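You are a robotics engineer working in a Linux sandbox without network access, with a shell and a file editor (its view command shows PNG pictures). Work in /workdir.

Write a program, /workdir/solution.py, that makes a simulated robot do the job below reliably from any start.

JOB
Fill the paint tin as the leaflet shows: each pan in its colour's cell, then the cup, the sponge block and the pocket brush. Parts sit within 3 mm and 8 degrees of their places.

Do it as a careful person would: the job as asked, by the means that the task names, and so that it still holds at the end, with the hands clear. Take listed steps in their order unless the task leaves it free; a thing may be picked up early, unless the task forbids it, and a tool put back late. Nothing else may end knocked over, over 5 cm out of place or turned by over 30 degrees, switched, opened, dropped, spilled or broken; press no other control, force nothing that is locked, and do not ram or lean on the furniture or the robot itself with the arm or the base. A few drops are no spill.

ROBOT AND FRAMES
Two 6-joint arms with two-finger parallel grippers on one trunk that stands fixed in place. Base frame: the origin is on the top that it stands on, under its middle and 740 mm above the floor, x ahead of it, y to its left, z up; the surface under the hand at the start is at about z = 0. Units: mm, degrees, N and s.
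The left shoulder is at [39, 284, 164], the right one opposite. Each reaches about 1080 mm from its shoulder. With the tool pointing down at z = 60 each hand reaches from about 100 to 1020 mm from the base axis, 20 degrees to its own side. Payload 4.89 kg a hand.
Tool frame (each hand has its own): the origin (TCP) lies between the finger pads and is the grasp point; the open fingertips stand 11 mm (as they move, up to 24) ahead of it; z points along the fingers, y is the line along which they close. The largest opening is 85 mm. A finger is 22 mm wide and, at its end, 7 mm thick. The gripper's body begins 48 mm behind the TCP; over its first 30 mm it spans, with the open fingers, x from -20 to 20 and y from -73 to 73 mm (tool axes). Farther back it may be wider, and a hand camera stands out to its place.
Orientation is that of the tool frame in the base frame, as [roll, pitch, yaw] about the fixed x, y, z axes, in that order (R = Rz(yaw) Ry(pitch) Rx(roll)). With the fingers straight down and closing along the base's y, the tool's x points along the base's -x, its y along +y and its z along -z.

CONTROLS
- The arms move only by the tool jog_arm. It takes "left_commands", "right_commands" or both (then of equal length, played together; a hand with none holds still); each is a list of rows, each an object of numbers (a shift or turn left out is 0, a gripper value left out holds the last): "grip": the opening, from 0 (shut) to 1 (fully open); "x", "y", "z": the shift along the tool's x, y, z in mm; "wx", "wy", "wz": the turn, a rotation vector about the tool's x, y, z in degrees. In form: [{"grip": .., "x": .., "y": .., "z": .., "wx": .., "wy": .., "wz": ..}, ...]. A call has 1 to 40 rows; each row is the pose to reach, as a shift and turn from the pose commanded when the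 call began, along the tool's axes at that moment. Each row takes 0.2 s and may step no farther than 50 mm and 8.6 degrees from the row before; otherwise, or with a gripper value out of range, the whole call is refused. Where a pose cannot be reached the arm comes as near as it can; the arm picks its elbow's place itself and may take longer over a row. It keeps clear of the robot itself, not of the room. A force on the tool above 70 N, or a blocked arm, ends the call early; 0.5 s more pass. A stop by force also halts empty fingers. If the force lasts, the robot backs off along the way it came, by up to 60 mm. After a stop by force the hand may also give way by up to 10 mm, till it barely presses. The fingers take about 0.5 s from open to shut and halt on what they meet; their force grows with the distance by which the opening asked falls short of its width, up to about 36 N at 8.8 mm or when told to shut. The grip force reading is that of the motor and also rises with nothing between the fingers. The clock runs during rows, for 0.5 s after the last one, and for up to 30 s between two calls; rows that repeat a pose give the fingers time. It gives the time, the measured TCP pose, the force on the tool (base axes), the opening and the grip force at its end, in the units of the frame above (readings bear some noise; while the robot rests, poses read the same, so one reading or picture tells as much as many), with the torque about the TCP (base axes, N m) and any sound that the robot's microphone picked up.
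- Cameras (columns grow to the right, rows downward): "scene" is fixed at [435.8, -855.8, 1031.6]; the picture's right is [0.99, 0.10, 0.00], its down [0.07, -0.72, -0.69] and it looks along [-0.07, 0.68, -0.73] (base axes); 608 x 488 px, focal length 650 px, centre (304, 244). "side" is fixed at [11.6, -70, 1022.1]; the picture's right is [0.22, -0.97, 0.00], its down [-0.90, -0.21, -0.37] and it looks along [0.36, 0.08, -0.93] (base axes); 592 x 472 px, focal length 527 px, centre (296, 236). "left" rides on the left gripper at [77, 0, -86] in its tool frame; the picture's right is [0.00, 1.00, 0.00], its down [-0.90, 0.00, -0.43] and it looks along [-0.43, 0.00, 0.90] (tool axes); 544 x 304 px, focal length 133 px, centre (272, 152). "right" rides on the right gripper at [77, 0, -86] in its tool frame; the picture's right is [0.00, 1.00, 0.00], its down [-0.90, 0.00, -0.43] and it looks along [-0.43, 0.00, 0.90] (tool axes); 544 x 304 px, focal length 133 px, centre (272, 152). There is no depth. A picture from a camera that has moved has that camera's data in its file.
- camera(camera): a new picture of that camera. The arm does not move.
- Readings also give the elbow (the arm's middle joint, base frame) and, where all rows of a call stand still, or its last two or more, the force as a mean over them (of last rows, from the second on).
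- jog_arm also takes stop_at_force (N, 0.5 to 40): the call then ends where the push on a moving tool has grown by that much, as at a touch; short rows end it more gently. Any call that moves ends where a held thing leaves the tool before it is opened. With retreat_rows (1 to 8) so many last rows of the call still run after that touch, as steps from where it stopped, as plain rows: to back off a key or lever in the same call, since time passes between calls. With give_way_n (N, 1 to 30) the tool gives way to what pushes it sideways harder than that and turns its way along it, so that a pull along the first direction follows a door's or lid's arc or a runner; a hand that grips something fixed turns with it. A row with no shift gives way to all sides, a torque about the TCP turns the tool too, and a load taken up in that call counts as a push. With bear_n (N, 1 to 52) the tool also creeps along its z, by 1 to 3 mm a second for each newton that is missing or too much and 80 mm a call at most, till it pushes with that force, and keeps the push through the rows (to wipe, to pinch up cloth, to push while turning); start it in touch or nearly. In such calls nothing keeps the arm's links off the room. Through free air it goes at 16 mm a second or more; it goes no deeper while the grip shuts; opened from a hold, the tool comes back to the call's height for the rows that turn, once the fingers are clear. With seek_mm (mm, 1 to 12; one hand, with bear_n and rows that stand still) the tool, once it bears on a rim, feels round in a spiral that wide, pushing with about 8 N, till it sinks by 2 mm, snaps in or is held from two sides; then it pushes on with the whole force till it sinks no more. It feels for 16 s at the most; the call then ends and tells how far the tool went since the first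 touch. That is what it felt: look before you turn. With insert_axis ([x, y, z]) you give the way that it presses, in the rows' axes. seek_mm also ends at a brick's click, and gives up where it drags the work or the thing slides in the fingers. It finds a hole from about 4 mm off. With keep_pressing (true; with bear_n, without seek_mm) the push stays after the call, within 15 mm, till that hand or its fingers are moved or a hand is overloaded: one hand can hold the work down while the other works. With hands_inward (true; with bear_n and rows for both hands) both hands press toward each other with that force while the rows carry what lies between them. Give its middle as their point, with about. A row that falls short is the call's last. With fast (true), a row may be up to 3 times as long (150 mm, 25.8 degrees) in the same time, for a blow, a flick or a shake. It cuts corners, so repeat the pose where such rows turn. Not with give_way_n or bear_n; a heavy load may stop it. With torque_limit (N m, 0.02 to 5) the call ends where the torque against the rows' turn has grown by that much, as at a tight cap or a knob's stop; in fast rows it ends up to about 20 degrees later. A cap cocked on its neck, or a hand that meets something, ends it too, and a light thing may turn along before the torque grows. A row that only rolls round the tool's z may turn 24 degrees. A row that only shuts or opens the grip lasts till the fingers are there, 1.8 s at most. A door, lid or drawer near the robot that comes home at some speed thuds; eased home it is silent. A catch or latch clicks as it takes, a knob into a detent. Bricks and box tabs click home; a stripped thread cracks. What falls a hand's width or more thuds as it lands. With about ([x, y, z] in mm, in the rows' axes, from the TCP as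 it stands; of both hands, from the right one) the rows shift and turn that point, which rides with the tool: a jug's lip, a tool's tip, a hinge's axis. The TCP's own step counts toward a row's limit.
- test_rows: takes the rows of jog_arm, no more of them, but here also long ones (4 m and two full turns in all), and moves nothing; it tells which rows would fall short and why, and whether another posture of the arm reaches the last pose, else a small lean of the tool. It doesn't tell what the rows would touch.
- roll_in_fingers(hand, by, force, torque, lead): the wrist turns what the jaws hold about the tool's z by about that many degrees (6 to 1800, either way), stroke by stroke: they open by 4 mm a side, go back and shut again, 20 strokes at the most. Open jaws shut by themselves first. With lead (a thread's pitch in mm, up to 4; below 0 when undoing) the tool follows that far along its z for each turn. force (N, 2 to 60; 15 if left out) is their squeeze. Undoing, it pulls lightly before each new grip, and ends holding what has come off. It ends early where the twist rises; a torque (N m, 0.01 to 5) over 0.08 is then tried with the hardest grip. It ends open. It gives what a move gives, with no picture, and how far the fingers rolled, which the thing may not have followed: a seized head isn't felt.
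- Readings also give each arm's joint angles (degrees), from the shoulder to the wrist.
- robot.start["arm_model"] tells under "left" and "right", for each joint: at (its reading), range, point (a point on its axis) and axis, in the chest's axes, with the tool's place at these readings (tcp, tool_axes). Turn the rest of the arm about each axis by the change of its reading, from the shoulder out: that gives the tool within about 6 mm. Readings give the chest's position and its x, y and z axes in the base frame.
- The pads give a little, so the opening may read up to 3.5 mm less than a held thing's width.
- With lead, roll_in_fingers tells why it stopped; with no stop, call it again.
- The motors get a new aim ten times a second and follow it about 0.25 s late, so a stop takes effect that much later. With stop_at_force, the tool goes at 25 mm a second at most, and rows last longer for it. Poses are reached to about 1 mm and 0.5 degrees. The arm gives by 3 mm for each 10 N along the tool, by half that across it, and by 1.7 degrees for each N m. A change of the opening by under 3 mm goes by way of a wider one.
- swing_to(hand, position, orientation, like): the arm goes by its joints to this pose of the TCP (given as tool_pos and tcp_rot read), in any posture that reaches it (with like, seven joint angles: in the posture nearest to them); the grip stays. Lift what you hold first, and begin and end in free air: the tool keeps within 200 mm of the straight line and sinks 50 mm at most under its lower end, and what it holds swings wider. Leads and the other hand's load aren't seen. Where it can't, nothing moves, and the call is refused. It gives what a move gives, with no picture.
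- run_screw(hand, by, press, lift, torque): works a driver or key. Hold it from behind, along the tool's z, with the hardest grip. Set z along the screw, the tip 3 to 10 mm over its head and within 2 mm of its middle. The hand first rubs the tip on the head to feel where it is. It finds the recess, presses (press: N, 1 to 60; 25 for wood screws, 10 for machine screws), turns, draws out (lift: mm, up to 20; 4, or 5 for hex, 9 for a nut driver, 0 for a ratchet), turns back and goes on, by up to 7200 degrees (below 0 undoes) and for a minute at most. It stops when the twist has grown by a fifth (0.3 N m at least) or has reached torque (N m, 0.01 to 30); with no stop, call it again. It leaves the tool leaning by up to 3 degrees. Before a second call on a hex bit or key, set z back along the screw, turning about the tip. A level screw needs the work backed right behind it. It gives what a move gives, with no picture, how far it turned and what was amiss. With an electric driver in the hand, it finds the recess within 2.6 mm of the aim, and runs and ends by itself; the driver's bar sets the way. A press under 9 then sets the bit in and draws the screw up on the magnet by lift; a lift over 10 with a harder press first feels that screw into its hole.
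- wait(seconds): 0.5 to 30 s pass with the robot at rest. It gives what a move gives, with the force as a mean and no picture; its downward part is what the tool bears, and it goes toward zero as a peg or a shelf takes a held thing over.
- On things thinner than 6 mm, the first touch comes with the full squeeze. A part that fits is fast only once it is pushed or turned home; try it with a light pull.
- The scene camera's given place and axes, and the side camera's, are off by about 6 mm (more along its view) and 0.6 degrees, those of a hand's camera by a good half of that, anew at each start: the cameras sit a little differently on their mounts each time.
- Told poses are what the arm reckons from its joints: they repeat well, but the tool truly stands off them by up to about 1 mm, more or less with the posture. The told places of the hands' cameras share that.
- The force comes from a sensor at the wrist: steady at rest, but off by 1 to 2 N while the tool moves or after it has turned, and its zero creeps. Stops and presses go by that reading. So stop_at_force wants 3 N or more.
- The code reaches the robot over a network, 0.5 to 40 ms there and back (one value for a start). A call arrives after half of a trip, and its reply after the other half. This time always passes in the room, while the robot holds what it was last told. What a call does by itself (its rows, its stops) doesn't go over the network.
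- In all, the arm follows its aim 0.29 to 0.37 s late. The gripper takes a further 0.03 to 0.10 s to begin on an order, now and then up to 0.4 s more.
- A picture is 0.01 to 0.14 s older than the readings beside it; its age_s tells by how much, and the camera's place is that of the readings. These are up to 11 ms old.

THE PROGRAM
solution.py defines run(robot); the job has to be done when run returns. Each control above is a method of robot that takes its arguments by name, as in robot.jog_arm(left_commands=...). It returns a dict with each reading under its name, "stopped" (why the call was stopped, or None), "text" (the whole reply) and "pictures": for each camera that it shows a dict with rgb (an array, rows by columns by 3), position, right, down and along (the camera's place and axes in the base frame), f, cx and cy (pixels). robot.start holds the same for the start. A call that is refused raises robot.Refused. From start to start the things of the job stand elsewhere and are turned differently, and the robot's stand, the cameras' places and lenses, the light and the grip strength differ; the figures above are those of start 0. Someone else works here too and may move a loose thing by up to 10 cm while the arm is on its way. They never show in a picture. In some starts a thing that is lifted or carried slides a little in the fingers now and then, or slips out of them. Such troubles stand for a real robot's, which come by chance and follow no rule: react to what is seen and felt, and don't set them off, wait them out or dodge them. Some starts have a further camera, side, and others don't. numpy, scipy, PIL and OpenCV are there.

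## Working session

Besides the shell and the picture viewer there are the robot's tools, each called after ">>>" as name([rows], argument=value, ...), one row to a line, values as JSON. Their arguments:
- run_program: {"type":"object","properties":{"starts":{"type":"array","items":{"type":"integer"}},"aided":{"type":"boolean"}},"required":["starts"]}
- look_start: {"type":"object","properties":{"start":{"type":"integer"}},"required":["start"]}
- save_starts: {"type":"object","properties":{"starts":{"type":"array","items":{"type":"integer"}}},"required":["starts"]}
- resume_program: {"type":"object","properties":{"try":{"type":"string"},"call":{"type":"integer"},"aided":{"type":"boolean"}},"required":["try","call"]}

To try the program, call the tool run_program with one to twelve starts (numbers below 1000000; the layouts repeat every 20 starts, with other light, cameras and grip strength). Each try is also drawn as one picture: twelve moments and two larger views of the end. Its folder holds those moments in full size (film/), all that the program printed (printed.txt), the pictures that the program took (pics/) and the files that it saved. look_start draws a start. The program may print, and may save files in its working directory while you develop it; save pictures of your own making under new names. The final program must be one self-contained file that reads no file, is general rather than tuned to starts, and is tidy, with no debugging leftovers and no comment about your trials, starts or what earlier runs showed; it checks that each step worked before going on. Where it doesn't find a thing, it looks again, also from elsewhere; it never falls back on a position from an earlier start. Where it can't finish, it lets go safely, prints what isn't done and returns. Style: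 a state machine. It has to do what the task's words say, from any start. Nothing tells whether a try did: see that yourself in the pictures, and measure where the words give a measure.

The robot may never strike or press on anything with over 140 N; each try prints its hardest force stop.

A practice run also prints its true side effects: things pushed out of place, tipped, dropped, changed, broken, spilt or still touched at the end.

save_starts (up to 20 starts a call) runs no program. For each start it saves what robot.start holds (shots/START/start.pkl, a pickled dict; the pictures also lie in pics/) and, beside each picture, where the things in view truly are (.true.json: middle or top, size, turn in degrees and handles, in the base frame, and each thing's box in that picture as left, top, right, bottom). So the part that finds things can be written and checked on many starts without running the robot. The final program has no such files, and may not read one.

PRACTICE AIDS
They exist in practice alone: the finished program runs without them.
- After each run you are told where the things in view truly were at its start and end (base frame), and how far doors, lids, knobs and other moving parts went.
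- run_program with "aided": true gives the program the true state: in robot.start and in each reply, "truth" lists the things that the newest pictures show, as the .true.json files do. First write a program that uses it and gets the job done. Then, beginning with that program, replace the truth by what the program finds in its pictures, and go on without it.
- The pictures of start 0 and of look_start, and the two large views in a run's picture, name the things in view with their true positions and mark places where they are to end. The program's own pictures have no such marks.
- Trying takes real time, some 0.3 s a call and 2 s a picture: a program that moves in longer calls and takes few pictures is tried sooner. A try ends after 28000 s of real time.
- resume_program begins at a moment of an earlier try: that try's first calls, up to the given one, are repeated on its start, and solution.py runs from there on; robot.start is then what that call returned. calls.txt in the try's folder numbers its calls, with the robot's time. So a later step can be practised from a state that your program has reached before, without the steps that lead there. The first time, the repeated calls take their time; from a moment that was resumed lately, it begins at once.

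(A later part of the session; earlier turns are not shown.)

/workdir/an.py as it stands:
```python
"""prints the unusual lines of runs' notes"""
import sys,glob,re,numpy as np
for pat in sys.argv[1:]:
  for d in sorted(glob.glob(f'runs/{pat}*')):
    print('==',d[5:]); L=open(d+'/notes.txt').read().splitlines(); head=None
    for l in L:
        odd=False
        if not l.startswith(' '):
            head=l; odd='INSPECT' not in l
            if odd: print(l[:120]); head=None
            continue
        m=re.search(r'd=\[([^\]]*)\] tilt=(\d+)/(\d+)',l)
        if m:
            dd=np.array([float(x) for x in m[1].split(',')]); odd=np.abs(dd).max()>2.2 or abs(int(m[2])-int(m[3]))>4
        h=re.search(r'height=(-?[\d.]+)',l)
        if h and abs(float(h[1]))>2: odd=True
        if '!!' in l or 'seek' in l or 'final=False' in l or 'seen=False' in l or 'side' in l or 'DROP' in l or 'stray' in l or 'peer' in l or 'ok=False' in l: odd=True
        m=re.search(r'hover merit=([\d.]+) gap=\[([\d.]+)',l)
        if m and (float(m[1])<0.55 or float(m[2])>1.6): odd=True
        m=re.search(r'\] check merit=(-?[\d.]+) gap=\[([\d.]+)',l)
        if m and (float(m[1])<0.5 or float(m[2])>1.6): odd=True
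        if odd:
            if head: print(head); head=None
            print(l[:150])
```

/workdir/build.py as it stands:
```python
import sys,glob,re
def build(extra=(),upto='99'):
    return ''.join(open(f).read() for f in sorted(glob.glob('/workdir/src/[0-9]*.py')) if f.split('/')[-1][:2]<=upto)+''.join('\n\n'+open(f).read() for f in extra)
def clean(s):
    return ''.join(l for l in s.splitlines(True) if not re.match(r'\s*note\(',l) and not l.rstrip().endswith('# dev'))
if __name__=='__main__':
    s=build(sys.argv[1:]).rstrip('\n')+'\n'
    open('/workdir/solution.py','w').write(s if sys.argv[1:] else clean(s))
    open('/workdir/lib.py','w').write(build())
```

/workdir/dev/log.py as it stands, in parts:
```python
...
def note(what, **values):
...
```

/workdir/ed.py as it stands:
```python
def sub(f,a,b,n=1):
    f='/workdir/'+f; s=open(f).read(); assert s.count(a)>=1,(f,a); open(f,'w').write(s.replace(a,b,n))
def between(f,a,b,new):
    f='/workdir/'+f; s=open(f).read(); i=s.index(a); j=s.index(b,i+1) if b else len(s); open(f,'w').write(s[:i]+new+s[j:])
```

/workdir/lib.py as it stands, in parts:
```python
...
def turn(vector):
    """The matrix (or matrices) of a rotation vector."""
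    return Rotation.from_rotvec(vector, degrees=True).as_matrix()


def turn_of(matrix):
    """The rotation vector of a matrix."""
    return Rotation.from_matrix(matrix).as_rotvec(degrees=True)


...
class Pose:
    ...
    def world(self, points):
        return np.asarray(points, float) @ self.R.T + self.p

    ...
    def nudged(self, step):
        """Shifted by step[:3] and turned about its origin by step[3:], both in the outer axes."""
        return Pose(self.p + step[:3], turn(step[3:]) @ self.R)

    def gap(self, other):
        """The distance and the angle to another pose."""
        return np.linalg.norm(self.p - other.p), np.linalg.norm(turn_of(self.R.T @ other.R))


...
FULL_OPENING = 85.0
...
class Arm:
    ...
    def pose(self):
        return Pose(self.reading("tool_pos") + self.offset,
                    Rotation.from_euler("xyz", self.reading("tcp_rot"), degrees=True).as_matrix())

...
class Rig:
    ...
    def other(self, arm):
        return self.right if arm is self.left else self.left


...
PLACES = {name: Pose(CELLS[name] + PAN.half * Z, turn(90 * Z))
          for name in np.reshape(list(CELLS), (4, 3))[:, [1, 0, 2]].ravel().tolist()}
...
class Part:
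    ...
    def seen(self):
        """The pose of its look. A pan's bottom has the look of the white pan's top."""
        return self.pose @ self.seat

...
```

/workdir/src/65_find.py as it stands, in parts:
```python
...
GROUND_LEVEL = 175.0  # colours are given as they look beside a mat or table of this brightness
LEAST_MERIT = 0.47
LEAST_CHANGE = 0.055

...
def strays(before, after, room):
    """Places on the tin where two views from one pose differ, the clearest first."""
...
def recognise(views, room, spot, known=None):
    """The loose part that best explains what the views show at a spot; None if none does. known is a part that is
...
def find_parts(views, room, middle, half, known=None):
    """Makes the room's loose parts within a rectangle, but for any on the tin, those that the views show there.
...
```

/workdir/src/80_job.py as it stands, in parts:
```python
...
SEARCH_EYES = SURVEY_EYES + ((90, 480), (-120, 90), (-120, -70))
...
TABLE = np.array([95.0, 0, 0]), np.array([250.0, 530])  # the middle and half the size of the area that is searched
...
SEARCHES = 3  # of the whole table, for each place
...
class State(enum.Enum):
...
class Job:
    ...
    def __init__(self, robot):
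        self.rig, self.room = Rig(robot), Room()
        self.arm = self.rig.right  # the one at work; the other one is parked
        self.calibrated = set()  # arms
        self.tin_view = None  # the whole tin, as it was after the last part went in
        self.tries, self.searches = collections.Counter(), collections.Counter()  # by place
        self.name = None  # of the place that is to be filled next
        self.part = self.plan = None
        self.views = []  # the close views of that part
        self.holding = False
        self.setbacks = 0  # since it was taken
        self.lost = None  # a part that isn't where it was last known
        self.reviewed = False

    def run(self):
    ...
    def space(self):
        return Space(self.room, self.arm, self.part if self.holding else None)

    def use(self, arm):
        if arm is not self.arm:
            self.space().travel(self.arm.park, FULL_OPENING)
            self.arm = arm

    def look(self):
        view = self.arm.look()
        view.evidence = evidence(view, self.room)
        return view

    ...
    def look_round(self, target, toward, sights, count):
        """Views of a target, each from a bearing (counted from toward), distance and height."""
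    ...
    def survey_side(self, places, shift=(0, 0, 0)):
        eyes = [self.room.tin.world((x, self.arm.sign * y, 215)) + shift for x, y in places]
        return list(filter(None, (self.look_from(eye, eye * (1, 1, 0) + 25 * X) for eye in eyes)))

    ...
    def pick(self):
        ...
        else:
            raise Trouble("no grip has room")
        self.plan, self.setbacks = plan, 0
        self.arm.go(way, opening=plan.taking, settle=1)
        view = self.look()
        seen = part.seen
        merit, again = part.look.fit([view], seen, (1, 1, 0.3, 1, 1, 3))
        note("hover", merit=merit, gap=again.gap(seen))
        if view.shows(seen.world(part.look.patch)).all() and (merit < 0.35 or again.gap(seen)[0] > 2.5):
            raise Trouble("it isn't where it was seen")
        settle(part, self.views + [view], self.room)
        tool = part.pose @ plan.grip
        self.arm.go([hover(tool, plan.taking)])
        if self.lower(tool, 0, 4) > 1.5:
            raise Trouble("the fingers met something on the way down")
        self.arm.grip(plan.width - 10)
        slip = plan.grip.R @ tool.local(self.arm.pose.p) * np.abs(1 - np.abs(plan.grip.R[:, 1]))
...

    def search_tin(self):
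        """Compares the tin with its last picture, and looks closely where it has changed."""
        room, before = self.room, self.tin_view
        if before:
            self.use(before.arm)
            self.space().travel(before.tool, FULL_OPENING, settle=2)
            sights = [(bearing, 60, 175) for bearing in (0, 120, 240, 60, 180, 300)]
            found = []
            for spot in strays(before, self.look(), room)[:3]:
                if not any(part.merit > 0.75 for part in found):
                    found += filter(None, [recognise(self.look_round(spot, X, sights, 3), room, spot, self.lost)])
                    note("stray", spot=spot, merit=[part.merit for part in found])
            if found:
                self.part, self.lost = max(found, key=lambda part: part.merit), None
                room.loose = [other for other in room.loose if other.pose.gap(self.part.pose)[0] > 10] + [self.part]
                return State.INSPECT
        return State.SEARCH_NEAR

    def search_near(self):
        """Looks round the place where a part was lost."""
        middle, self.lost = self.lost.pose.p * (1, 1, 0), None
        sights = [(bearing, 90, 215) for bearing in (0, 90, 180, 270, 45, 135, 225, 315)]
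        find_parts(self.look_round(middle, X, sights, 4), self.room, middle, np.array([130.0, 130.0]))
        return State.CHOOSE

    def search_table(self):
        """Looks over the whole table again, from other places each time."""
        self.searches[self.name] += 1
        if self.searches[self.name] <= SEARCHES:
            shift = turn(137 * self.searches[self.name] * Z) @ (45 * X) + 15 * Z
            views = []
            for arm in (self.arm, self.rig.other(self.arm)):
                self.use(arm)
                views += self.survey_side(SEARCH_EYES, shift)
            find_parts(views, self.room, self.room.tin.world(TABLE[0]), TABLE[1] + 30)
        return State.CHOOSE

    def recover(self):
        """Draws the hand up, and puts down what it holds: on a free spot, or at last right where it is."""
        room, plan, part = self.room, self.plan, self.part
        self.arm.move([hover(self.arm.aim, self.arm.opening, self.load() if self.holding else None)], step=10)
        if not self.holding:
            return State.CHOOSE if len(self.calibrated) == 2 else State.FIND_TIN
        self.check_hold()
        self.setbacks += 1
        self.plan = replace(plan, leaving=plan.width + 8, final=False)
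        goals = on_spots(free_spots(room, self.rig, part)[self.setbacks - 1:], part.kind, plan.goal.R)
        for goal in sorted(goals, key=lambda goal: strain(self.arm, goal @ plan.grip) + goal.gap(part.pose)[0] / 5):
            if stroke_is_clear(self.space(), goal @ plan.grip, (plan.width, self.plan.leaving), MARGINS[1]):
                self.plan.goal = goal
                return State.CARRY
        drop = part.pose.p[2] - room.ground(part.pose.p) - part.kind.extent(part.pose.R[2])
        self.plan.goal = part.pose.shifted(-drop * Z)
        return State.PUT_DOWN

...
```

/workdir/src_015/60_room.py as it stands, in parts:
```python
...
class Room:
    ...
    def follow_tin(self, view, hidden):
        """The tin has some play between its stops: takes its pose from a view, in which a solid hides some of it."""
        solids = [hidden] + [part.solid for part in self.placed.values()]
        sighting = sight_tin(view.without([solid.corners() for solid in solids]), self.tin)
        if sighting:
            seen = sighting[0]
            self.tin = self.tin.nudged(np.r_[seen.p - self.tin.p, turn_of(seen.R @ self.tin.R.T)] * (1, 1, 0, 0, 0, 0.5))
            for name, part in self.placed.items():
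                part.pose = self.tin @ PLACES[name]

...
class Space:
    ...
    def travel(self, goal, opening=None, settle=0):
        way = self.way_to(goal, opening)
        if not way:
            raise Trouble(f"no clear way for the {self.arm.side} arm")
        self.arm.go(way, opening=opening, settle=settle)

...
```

>>> run_program(starts=[48,54,3,30], aided=true)

```text
start 48: the program ran to its end; ended at 805 s after 720 calls; force stops 0; side effects: none; picture: runs/016_start48/film.png
truly, at the start (base frame, mm): white paint pan middle [492.0, -297.0, 17.0], turned 39.0 degrees; yellow paint pan middle [461.0, 436.0, 8.0], turned -163.0 degrees; orange paint pan middle [440.0, -203.0, 17.0], turned 159.0 degrees; red paint pan middle [430.0, 213.0, 17.0], turned 7.0 degrees; pink paint pan middle [292.0, -338.0, 8.0], turned 83.0 degrees; purple paint pan middle [493.0, 308.0, 17.0], turned 125.0 degrees; blue paint pan middle [402.0, -330.0, 10.0], turned -2.0 degrees; teal paint pan middle [426.0, 320.0, 17.0], turned 61.0 degrees; green paint pan middle [222.0, -102.0, 17.0], turned -160.0 degrees; brown paint pan middle [485.0, 357.0, 17.0], turned -80.0 degrees; grey paint pan middle [380.0, -164.0, 17.0], turned -105.0 degrees; black paint pan middle [248.0, 267.0, 17.0], turned 7.0 degrees; small water cup middle [235.0, -190.0, 20.0], turned 111.0 degrees; sponge block middle [506.0, -238.0, 14.0], turned 80.0 degrees; pocket brush middle [390.0, 359.0, 23.0], turned 90.0 degrees; leaflet middle [617.0, 49.0, 133.0], turned -93.0 degrees
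truly, at the end (base frame, mm): white paint pan middle [319.0, 137.0, 21.0], turned 90.0 degrees; yellow paint pan middle [319.0, 113.0, 21.0], turned 90.0 degrees; orange paint pan middle [320.0, 88.0, 21.0], turned -90.0 degrees; red paint pan middle [319.0, 65.0, 21.0], turned -90.0 degrees; pink paint pan middle [319.0, 41.0, 21.0], turned -90.0 degrees; purple paint pan middle [319.0, 16.0, 21.0], turned 90.0 degrees; blue paint pan middle [261.0, 137.0, 21.0], turned 90.0 degrees; teal paint pan middle [261.0, 112.0, 21.0], turned -90.0 degrees; green paint pan middle [261.0, 89.0, 21.0], turned -90.0 degrees; brown paint pan middle [261.0, 64.0, 21.0], turned -90.0 degrees; grey paint pan middle [261.0, 40.0, 21.0], turned -90.0 degrees; black paint pan middle [261.0, 17.0, 21.0], turned -90.0 degrees; small water cup middle [322.0, -28.0, 24.0], turned 174.0 degrees; sponge block middle [260.0, -27.0, 22.0], turned 90.0 degrees; pocket brush middle [290.0, 78.0, 27.0], turned 0.0 degrees; leaflet middle [617.0, 49.0, 133.0], turned -93.0 degrees
truly, parts that move: paint tin lid turns from 0 (shut) to 180 (open) degrees: 180 at the start, 180 to 180 on the way, 180 at the end
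The tin is filled.
cpu 48 time 805 pics 170 tries 22

start 54: the program ran to its end; ended at 900 s after 764 calls; force stops 0; side effects: none; picture: runs/016_start54/film.png
truly, at the start (base frame, mm): white paint pan middle [466.0, -132.0, 10.0], turned 89.0 degrees; yellow paint pan middle [315.0, 301.0, 17.0], turned 104.0 degrees; orange paint pan middle [367.0, -121.0, 17.0], turned 3.0 degrees; red paint pan middle [191.0, 249.0, 17.0], turned -16.0 degrees; pink paint pan middle [296.0, -141.0, 17.0], turned -75.0 degrees; purple paint pan middle [232.0, 402.0, 17.0], turned 37.0 degrees; blue paint pan middle [370.0, 231.0, 17.0], turned -39.0 degrees; teal paint pan middle [306.0, 490.0, 8.0], turned -157.0 degrees; green paint pan middle [173.0, -186.0, 17.0], turned -180.0 degrees; brown paint pan middle [281.0, 548.0, 8.0], turned 166.0 degrees; grey paint pan middle [297.0, -269.0, 13.0], turned -24.0 degrees; black paint pan middle [277.0, 372.0, 17.0], turned -78.0 degrees; small water cup middle [335.0, -69.0, 20.0], turned 134.0 degrees; sponge block middle [515.0, -198.0, 9.0], turned -134.0 degrees; pocket brush middle [340.0, 409.0, 23.0], turned 90.0 degrees; leaflet middle [570.0, 100.0, 133.0], turned -90.0 degrees
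truly, at the end (base frame, mm): white paint pan middle [270.0, 185.0, 21.0], turned 90.0 degrees; yellow paint pan middle [269.0, 161.0, 21.0], turned 90.0 degrees; orange paint pan middle [270.0, 137.0, 21.0], turned 90.0 degrees; red paint pan middle [270.0, 113.0, 21.0], turned -90.0 degrees; pink paint pan middle [269.0, 89.0, 21.0], turned -90.0 degrees; purple paint pan middle [269.0, 66.0, 21.0], turned -90.0 degrees; blue paint pan middle [211.0, 185.0, 21.0], turned -90.0 degrees; teal paint pan middle [211.0, 161.0, 21.0], turned 90.0 degrees; green paint pan middle [211.0, 137.0, 21.0], turned -90.0 degrees; brown paint pan middle [211.0, 113.0, 21.0], turned 90.0 degrees; grey paint pan middle [211.0, 89.0, 21.0], turned -90.0 degrees; black paint pan middle [211.0, 65.0, 21.0], turned -90.0 degrees; small water cup middle [271.0, 21.0, 24.0], turned -178.0 degrees; sponge block middle [209.0, 21.0, 22.0], turned -90.0 degrees; pocket brush middle [240.0, 125.0, 27.0], turned 0.0 degrees; leaflet middle [570.0, 100.0, 133.0], turned -90.0 degrees
truly, parts that move: paint tin lid turns from 0 (shut) to 180 (open) degrees: 180 at the start, 180 to 180 on the way, 180 at the end
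The tin is filled.
cpu 52 time 900 pics 175 tries 23

start 3: the program ran to its end; ended at 848 s after 783 calls; force stops 0; side effects: none; picture: runs/016_start3/film.png
truly, at the start (base frame, mm): white paint pan middle [545.0, -247.0, 8.0], turned 28.0 degrees; yellow paint pan middle [210.0, 277.0, 15.0], turned 131.0 degrees; orange paint pan middle [310.0, -205.0, 17.0], turned 149.0 degrees; red paint pan middle [287.0, 361.0, 17.0], turned 48.0 degrees; pink paint pan middle [377.0, -369.0, 8.0], turned 83.0 degrees; purple paint pan middle [426.0, 189.0, 17.0], turned -91.0 degrees; blue paint pan middle [243.0, -86.0, 17.0], turned 81.0 degrees; teal paint pan middle [372.0, 427.0, 12.0], turned -154.0 degrees; green paint pan middle [262.0, -158.0, 17.0], turned 83.0 degrees; brown paint pan middle [529.0, 440.0, 8.0], turned -95.0 degrees; grey paint pan middle [305.0, -255.0, 17.0], turned -171.0 degrees; black paint pan middle [330.0, 199.0, 17.0], turned -20.0 degrees; small water cup middle [545.0, -342.0, 11.0], turned -101.0 degrees; sponge block middle [223.0, -223.0, 18.0], turned 83.0 degrees; pocket brush middle [390.0, 359.0, 23.0], turned 90.0 degrees; leaflet middle [619.0, 50.0, 133.0], turned -88.0 degrees
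truly, at the end (base frame, mm): white paint pan middle [319.0, 135.0, 21.0], turned 90.0 degrees; yellow paint pan middle [319.0, 111.0, 21.0], turned -90.0 degrees; orange paint pan middle [319.0, 87.0, 21.0], turned -90.0 degrees; red paint pan middle [318.0, 63.0, 21.0], turned -90.0 degrees; pink paint pan middle [318.0, 39.0, 21.0], turned 91.0 degrees; purple paint pan middle [319.0, 15.0, 21.0], turned -90.0 degrees; blue paint pan middle [261.0, 134.0, 21.0], turned 90.0 degrees; teal paint pan middle [260.0, 111.0, 21.0], turned 90.0 degrees; green paint pan middle [261.0, 87.0, 21.0], turned 90.0 degrees; brown paint pan middle [260.0, 63.0, 21.0], turned 90.0 degrees; grey paint pan middle [261.0, 38.0, 21.0], turned -90.0 degrees; black paint pan middle [260.0, 15.0, 21.0], turned -90.0 degrees; small water cup middle [321.0, -30.0, 24.0], turned -14.0 degrees; sponge block middle [259.0, -29.0, 22.0], turned 90.0 degrees; pocket brush middle [290.0, 75.0, 27.0], turned 0.0 degrees; leaflet middle [619.0, 50.0, 133.0], turned -88.0 degrees
truly, parts that move: paint tin lid turns from 0 (shut) to 180 (open) degrees: 180 at the start, 180 to 180 on the way, 180 at the end
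insert (orange): the right arm stopped: the arm fell short
carry (teal): the fingers are 9.6 mm apart and don't hold it
carry (grey): the fingers are 9.6 mm apart and don't hold it
The tin is filled.
cpu 55 time 848 pics 193 tries 21

start 30: the program ran to its end; ended at 974 s after 903 calls; force stops 0; side effects: none; picture: runs/016_start30/film.png
truly, at the start (base frame, mm): white paint pan middle [390.0, -346.0, 8.0], turned -41.0 degrees; yellow paint pan middle [331.0, 470.0, 8.0], turned -9.0 degrees; orange paint pan middle [209.0, -99.0, 15.0], turned -128.0 degrees; red paint pan middle [406.0, 430.0, 10.0], turned -162.0 degrees; pink paint pan middle [312.0, -87.0, 17.0], turned -99.0 degrees; purple paint pan middle [459.0, 403.0, 17.0], turned -133.0 degrees; blue paint pan middle [464.0, -105.0, 17.0], turned 161.0 degrees; teal paint pan middle [503.0, 336.0, 14.0], turned 134.0 degrees; green paint pan middle [262.0, -114.0, 17.0], turned 58.0 degrees; brown paint pan middle [278.0, 391.0, 17.0], turned 178.0 degrees; grey paint pan middle [233.0, -201.0, 17.0], turned -21.0 degrees; black paint pan middle [461.0, 182.0, 17.0], turned -111.0 degrees; small water cup middle [295.0, -292.0, 20.0], turned 175.0 degrees; sponge block middle [468.0, -327.0, 13.0], turned -173.0 degrees; pocket brush middle [390.0, 359.0, 23.0], turned 90.0 degrees; leaflet middle [629.0, 26.0, 133.0], turned -90.0 degrees
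truly, at the end (base frame, mm): white paint pan middle [320.0, 136.0, 21.0], turned 90.0 degrees; yellow paint pan middle [321.0, 113.0, 21.0], turned -90.0 degrees; orange paint pan middle [320.0, 89.0, 21.0], turned -90.0 degrees; red paint pan middle [320.0, 65.0, 21.0], turned 90.0 degrees; pink paint pan middle [320.0, 40.0, 21.0], turned -90.0 degrees; purple paint pan middle [320.0, 17.0, 21.0], turned 90.0 degrees; blue paint pan middle [262.0, 136.0, 21.0], turned -90.0 degrees; teal paint pan middle [262.0, 113.0, 21.0], turned -90.0 degrees; green paint pan middle [262.0, 88.0, 21.0], turned 90.0 degrees; brown paint pan middle [262.0, 65.0, 21.0], turned 90.0 degrees; grey paint pan middle [263.0, 41.0, 21.0], turned -90.0 degrees; black paint pan middle [263.0, 17.0, 21.0], turned 90.0 degrees; small water cup middle [323.0, -28.0, 24.0], turned -93.0 degrees; sponge block middle [261.0, -27.0, 22.0], turned -90.0 degrees; pocket brush middle [291.0, 77.0, 27.0], turned 0.0 degrees; leaflet middle [629.0, 26.0, 133.0], turned -90.0 degrees
truly, parts that move: paint tin lid turns from 0 (shut) to 180 (open) degrees: 180 at the start, 180 to 180 on the way, 180 at the end
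pick (white): it isn't where it was seen
pick (white): it isn't where it was seen
carry (teal): the fingers are 8.1 mm apart and don't hold it
The tin is filled.
cpu 69 time 974 pics 222 tries 26
```

```bash
cd /workdir; for s in 3 30; do echo == $s; grep -B7 -A7 '!!' runs/016_start$s/notes.txt | cut -c1-150; done | head -120
```

```text
== 3
  [51] inspected look0 m=0.92 true orange d=[-0.4,0.7,0.5] tilt=0/0
  [52] hover merit=0.92 gap=[0.39,1.14]
  [52] gripped slip=[-0.4,-0.,-0.1] true orange d=[0.7,0.4,-0.5] tilt=0/0 yaw=149.0
  plan right final=True w=30.0 depth=1.1 lean=0 look0 flat=True tilt=0 m=0.92
  [52] lifted  true orange d=[0.2,0.4,-0.3] tilt=0/0 yaw=149.0
  [53] insert shift=[0.12,-0.18,0.] height=2.9 seen=True true orange d=[0.8,-0.4,-0.6] tilt=1/0 yaw=-90.0
  [53] seek height=0.2 moved=[-3.08,0.4,0.2] true orange d=[0.2,-0.,-0.3] tilt=2/2 yaw=-89.0
  !! INSERT: the right arm stopped: the arm fell short
257s RECOVER orange look0 [318.,87.,21.] tilt2 m0.92
258s INSPECT orange look0 [318.,87.,21.] tilt2 m0.92
  [56] inspected look0 m=0.80 true orange d=[-0.8,1.,0.5] tilt=0/0
272s INSPECT pink look0 [377.,-369.,8.] tilt0 m0.77
  [60] inspected look0 m=0.88 true pink p d=[-0.1,0.3,0.5] tilt=0/0
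  [61] hover merit=0.7 gap=[0.69,2.34]
  [61] gripped slip=[0.,-0.5,-0.11] true pink p d=[-0.,0.2,-0.5] tilt=0/0 yaw=84.0
--
  [77] check merit=0.76 gap=[0.2,1.69] unlike=0.13 true purple d=[0.2,1.1,0.5] tilt=0/0 yaw=-90.0
388s INSPECT teal look0 [372.,426.,11.] tilt19 m0.81
  [81] inspected look0 m=0.87 true teal p d=[-1.,0.5,0.9] tilt=19/17
  [82] hover merit=0.88 gap=[0.4,0.95]
  [82] gripped slip=[0.,-0.21,0.34] true teal p d=[-0.8,1.1,-1.] tilt=19/18 yaw=-155.0
  plan left final=False w=19.0 depth=1.6 lean=3 look0 flat=False tilt=18 m=0.87
  [82] lifted  true teal p d=[-0.9,0.9,-0.5] tilt=19/18 yaw=-155.0
  !! CARRY: the fingers are 9.6 mm apart and don't hold it
410s RECOVER teal look0 [379.,354.,55.] tilt14 m0.87
411s SEARCH_TIN teal look0 [379.,354.,55.] tilt14 m0.87
417s SEARCH_NEAR teal look0 [379.,354.,55.] tilt14 m0.87
427s INSPECT teal look0 [388.,378.,16.] tilt0 m0.77
  [90] inspected look0 m=0.84 true teal p d=[-0.9,1.,0.5] tilt=0/0
  [91] hover merit=0.83 gap=[0.37,1.76]
  [91] gripped slip=[-0.,-0.18,-0.] true teal p d=[-1.,1.,-0.5] tilt=0/0 yaw=180.0
--
  [107] check merit=0.83 gap=[0.34,1.16] unlike=0.04 true green  d=[-0.1,1.1,0.5] tilt=0/0 yaw=90.0
518s INSPECT grey look0 [305.,-256.,17.] tilt0 m0.80
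  [111] inspected look0 m=0.82 true grey p d=[0.2,0.6,0.5] tilt=0/0
  [112] hover merit=0.75 gap=[0.61,1.67]
  [112] gripped slip=[-0.,-0.1,0.6] true grey p d=[0.4,-0.6,-0.5] tilt=0/0 yaw=-171.0
  plan right final=True w=19.0 depth=0.4 lean=0 look0 flat=True tilt=0 m=0.82
  [112] lifted  true grey p d=[0.3,-0.,-0.7] tilt=0/0 yaw=-171.0
  !! CARRY: the fingers are 9.6 mm apart and don't hold it
542s RECOVER grey look0 [261.,37.,53.] tilt0 m0.82
543s SEARCH_TIN grey look0 [261.,37.,53.] tilt0 m0.82
  [116] stray spot=[285.84,-31.05,13.] merit=[0.76]
553s INSPECT grey look0 [272.,-35.,26.] tilt8 m0.76
  [119] inspected look0 m=0.88 true grey p d=[-0.8,1.,-0.3] tilt=0/3
  [120] hover merit=0.91 gap=[0.63,2.]
  [120] gripped slip=[0.,-0.17,-0.37] true grey p d=[-0.2,0.9,-0.1] tilt=0/2 yaw=-40.0
== 30
  [29] lifted  true yellow d=[-0.6,0.6,0.1] tilt=0/0 yaw=-9.0
  [30] insert shift=[0.05,-0.2,0.] height=1.31 seen=True true yellow d=[0.8,0.5,0.8] tilt=0/0 yaw=-90.0
  [31] check merit=0.52 gap=[0.68,0.93] unlike=0.1 true yellow d=[-0.3,0.3,0.5] tilt=0/0 yaw=-90.0
121s INSPECT white look2 [407.,429.,9.] tilt90 m1.01
  [35] paint side p=[-4.34,-3.66]
  [35] inspected look2 m=1.05 true red pa d=[-0.3,1.6,0.5] tilt=90/90
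  [36] hover merit=0.92 gap=[2.6,1.24]
  !! PICK: it isn't where it was seen
133s RECOVER white look2 [406.,428.,9.] tilt90 m1.05
134s SEARCH_TIN white look2 [406.,428.,9.] tilt90 m1.05
139s SEARCH_NEAR white look2 [406.,428.,9.] tilt90 m1.05
152s INSPECT white look2 [406.,429.,9.] tilt90 m1.04
  [44] paint side p=[-4.42,-3.72]
  [44] inspected look2 m=0.87 true red pa d=[-0.2,1.3,0.5] tilt=90/90
  [45] hover merit=0.9 gap=[1.82,1.7]
--
  [46] put down height=0.6 true red pa d=[0.1,0.7,0.3] tilt=0/0 yaw=180.0
194s INSPECT white look2 [401.,290.,17.] tilt0 m0.87
  [49] inspected look0 m=0.94 true red pa d=[-0.3,0.5,0.5] tilt=0/0
199s INSPECT white look1 [391.,-346.,7.] tilt0 m0.87
  [52] inspected look1 m=0.94 true white  d=[-1.4,0.1,0.5] tilt=0/0
  [56] peer rims=[2.85,2.98,0.69,0.69]
  [57] hover merit=0.09 gap=[2.25,2.37]
  !! PICK: it isn't where it was seen
231s RECOVER white look1 [391.,-346.,7.] tilt0 m0.94
232s SEARCH_TIN white look1 [391.,-346.,7.] tilt0 m0.94
  [61] stray spot=[420.78,-21.61,13.] merit=[]
  [64] stray spot=[308.22,50.29,13.] merit=[]
  [67] stray spot=[320.26,5.3,13.] merit=[]
261s SEARCH_NEAR white look1 [391.,-346.,7.] tilt0 m0.94
275s INSPECT white look1 [323.,-347.,7.] tilt0 m0.99
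--
  [120] put down height=0.07 true teal p d=[-0.3,0.7,-0.4] tilt=3/0 yaw=179.0
528s INSPECT teal look0 [445.,275.,17.] tilt0 m0.93
  [123] inspected look0 m=0.90 true teal p d=[-0.1,0.4,0.5] tilt=0/0
  [124] hover merit=0.87 gap=[0.29,0.45]
  [124] gripped slip=[0.,-0.15,0.3] true teal p d=[0.4,0.,-0.5] tilt=0/0 yaw=180.0
  plan left final=True w=19.0 depth=0.7 lean=0 look0 flat=True tilt=0 m=0.90
  [124] lifted  true teal p d=[0.7,-0.4,-0.3] tilt=0/0 yaw=180.0
  !! CARRY: the fingers are 8.1 mm apart and don't hold it
553s RECOVER teal look0 [298.,143.,53.] tilt0 m0.90
554s SEARCH_TIN teal look0 [298.,143.,53.] tilt0 m0.90
  [128] stray spot=[264.38,33.15,13.] merit=[]
  [131] stray spot=[416.13,-15.6,13.] merit=[]
  [134] stray spot=[266.11,-11.84,13.] merit=[]
579s SEARCH_NEAR teal look0 [298.,143.,53.] tilt0 m0.90
592s INSPECT teal look0 [356.,196.,16.] tilt0 m0.75
```

```bash
cd /workdir && grep -h -A2 "stray" runs/01[456]_*/notes.txt | grep -E "stray|inspected" | cut -c1-110 | awk '/stray/{ if($0 ~ /merit=\[\]/) {e++; next} } {print} END{print e" empty"}' | head -70; python3 an.py 016_start48 016_start54 | grep -v -E "seek|insert|final=False|INSPECT" | cut -c1-140 | head -50
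```

```text
  [34] stray spot=[384.4,184.66,13.] merit=0.86
  [73] stray spot=[406.4,180.67,13.] merit=1.01
  [104] stray spot=[290.43,128.61,13.] merit=0.59
  [165] stray spot=[428.48,32.69,13.] merit=0.94
  [188] stray spot=[382.42,142.66,13.] merit=0.49
  [92] stray spot=[397.65,100.03,13.] merit=0.97
  [108] stray spot=[259.69,174.09,13.] merit=0.49
  [119] stray spot=[259.69,176.09,13.] merit=0.51
  [126] stray spot=[345.63,40.05,13.] merit=None
  [129] stray spot=[319.64,70.06,13.] merit=None
  [132] stray spot=[339.66,112.05,13.] merit=0.54
  [186] stray spot=[291.66,110.08,13.] merit=0.78
  [199] stray spot=[291.66,110.08,13.] merit=0.71
  [248] stray spot=[439.66,116.01,13.] merit=0.91
  [264] stray spot=[411.65,86.02,13.] merit=0.58
  [229] stray spot=[393.56,-7.22,13.] merit=[0.89]
  [232] inspected look0 m=0.92 true green  d=[0.6,-0.1,0.5] tilt=0/0
  [259] stray spot=[287.34,46.59,13.] merit=[0.94]
  [262] inspected look0 m=0.97 true black  d=[-0.3,-0.,0.9] tilt=4/3
  [292] stray spot=[288.37,74.74,13.] merit=[0.75]
  [295] inspected look4 m=0.71 true sponge d=[0.1,0.4,-0.3] tilt=37/38
  [320] stray spot=[291.66,58.68,13.] merit=[0.88]
  [327] stray spot=[291.67,55.68,13.] merit=[0.88]
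  [330] inspected look6 m=0.89 true pocket d=[0.1,0.,-0.3] tilt=90/90
  [34] stray spot=[330.85,171.16,13.] merit=[0.81]
  [37] inspected look0 m=0.74 true yellow d=[1.5,0.1,0.5] tilt=0/0
  [206] stray spot=[240.67,130.59,13.] merit=[0.95]
  [34] stray spot=[267.83,-76.23,13.] merit=[0.78]
  [37] inspected look0 m=0.82 true yellow d=[0.7,-0.1,-0.1] tilt=0/3
  [86] stray spot=[330.75,-113.6,13.] merit=[0.96]
  [89] inspected look1 m=0.93 true white  d=[1.,0.5,0.5] tilt=180/0
  [241] stray spot=[267.23,-40.04,13.] merit=[0.77]
  [244] inspected look0 m=0.73 true grey p d=[0.8,0.6,-0.4] tilt=0/2
  [283] stray spot=[368.91,-38.5,13.] merit=[0.79]
  [286] inspected look4 m=0.79 true sponge d=[0.9,1.1,-0.] tilt=0/0
  [116] stray spot=[285.84,-31.05,13.] merit=[0.76]
  [119] inspected look0 m=0.88 true grey p d=[-0.8,1.,-0.3] tilt=0/3
7 empty
== 016_start48
  [35] paint side p=[-3.92,-4.81]
  [47] peer rims=[3.04,1.98,0.55,2.23]
  [61] inspected look1 m=0.99 true pink p d=[-0.5,0.3,0.5] tilt=180/0
  [62] hover merit=0.85 gap=[1.68,2.31]
794s REVIEW None look6 [290.,77.,27.] tilt90 m0.90
== 016_start54
  [35] paint side p=[-4.97,-4.57]
  [41] hover merit=0.8 gap=[2.23,2.1]
  [49] peer rims=[0.68,2.55,2.14,0.75]
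  [73] check merit=0.8 gap=[1.79,2.43] unlike=0.05 true red pa d=[-0.3,1.,0.5] tilt=0/0 yaw=-90.0
888s REVIEW None look6 [240.,125.,27.] tilt90 m0.88
```

```bash
cd /workdir && cat > e1.py <<'E'
from ed import *
f='src/80_job.py'
sub(f,'again.gap(seen)[0] > 2.5','again.gap(seen)[0] > 3.5')
sub(f,'''        self.lost = None  # a part that isn't where it was last known
''','''        self.lost = None  # a part that isn't where it was last known
        self.sought = None  # the last one that was looked for
''')
between(f,'    def search_tin(self):','    def recover(self):','''    def search_tin(self):
        """Compares the tin with its last picture, and looks closely where it has changed. A doubtful find is only
        taken once the table has been searched."""
        room, before, searches = self.room, self.tin_view, self.searches[self.name]
        if before:
            self.use(before.arm)
            self.space().travel(before.tool, FULL_OPENING, settle=2)
            sights = [(bearing + 40 * searches, 60, 175) for bearing in (0, 120, 240, 60, 180, 300)]
            found = []
            for spot in strays(before, self.look(), room)[:3 + searches]:
                if not any(part.merit > SURE_MERIT for part in found):
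                    found += filter(None, [recognise(self.look_round(spot, X, sights, 3), room, spot, self.lost)])
                    note("stray", spot=spot, merit=[part.merit for part in found])
            part = max(found, key=lambda part: part.merit, default=None)
            if part and (searches or part.merit > SURE_MERIT):
                self.part, self.lost = part, None
                room.loose = [other for other in room.loose if other.pose.gap(part.pose)[0] > 10] + [part]
                return State.INSPECT
        return State.SEARCH_NEAR

    def search_near(self):
        """Looks round the place where a part was lost."""
        self.sought, self.lost = self.lost, None
        middle = self.sought.pose.p * (1, 1, 0)
        sights = [(bearing, 90, 215) for bearing in (0, 90, 180, 270, 45, 135, 225, 315)]
        find_parts(self.look_round(middle, X, sights, 4), self.room, middle, np.array([130.0, 130.0]))
        return State.CHOOSE

    def search_table(self):
        """Looks over the whole table again, from other places each time; then over the tin, if need be."""
        self.searches[self.name] += 1
        if self.searches[self.name] <= SEARCHES:
            shift = turn(137 * self.searches[self.name] * Z) @ (45 * X) + 15 * Z
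            views = []
            for arm in (self.arm, self.rig.other(self.arm)):
                self.use(arm)
                views += self.survey_side(SEARCH_EYES, shift)
            find_parts(views, self.room, self.room.tin.world(TABLE[0]), TABLE[1] + 30)
            if len(self.room.loose) + len(self.room.placed) < len(PLACES) or self.searches[self.name] > 1:
                self.lost = self.sought
        return State.CHOOSE

''')
sub('src/65_find.py','LEAST_MERIT = 0.47\n','LEAST_MERIT, SURE_MERIT = 0.47, 0.72\n')
sub('src/60_room.py','''            seen = sighting[0]
            self.tin = self.tin.nudged(np.r_[seen.p - self.tin.p, turn_of(seen.R @ self.tin.R.T)] * (1, 1, 0, 0, 0, 0.5))
''','''            change = np.r_[sighting[0].p - self.tin.p, turn_of(sighting[0].R @ self.tin.R.T)]
            self.tin = self.tin.nudged(change * (1, 1, 0, 0, 0, 0.5))
''')
E
python3 e1.py && python3 build.py dev/log.py dev/drop.py && python3 -c "import lib"
```

```text
(no output)
```

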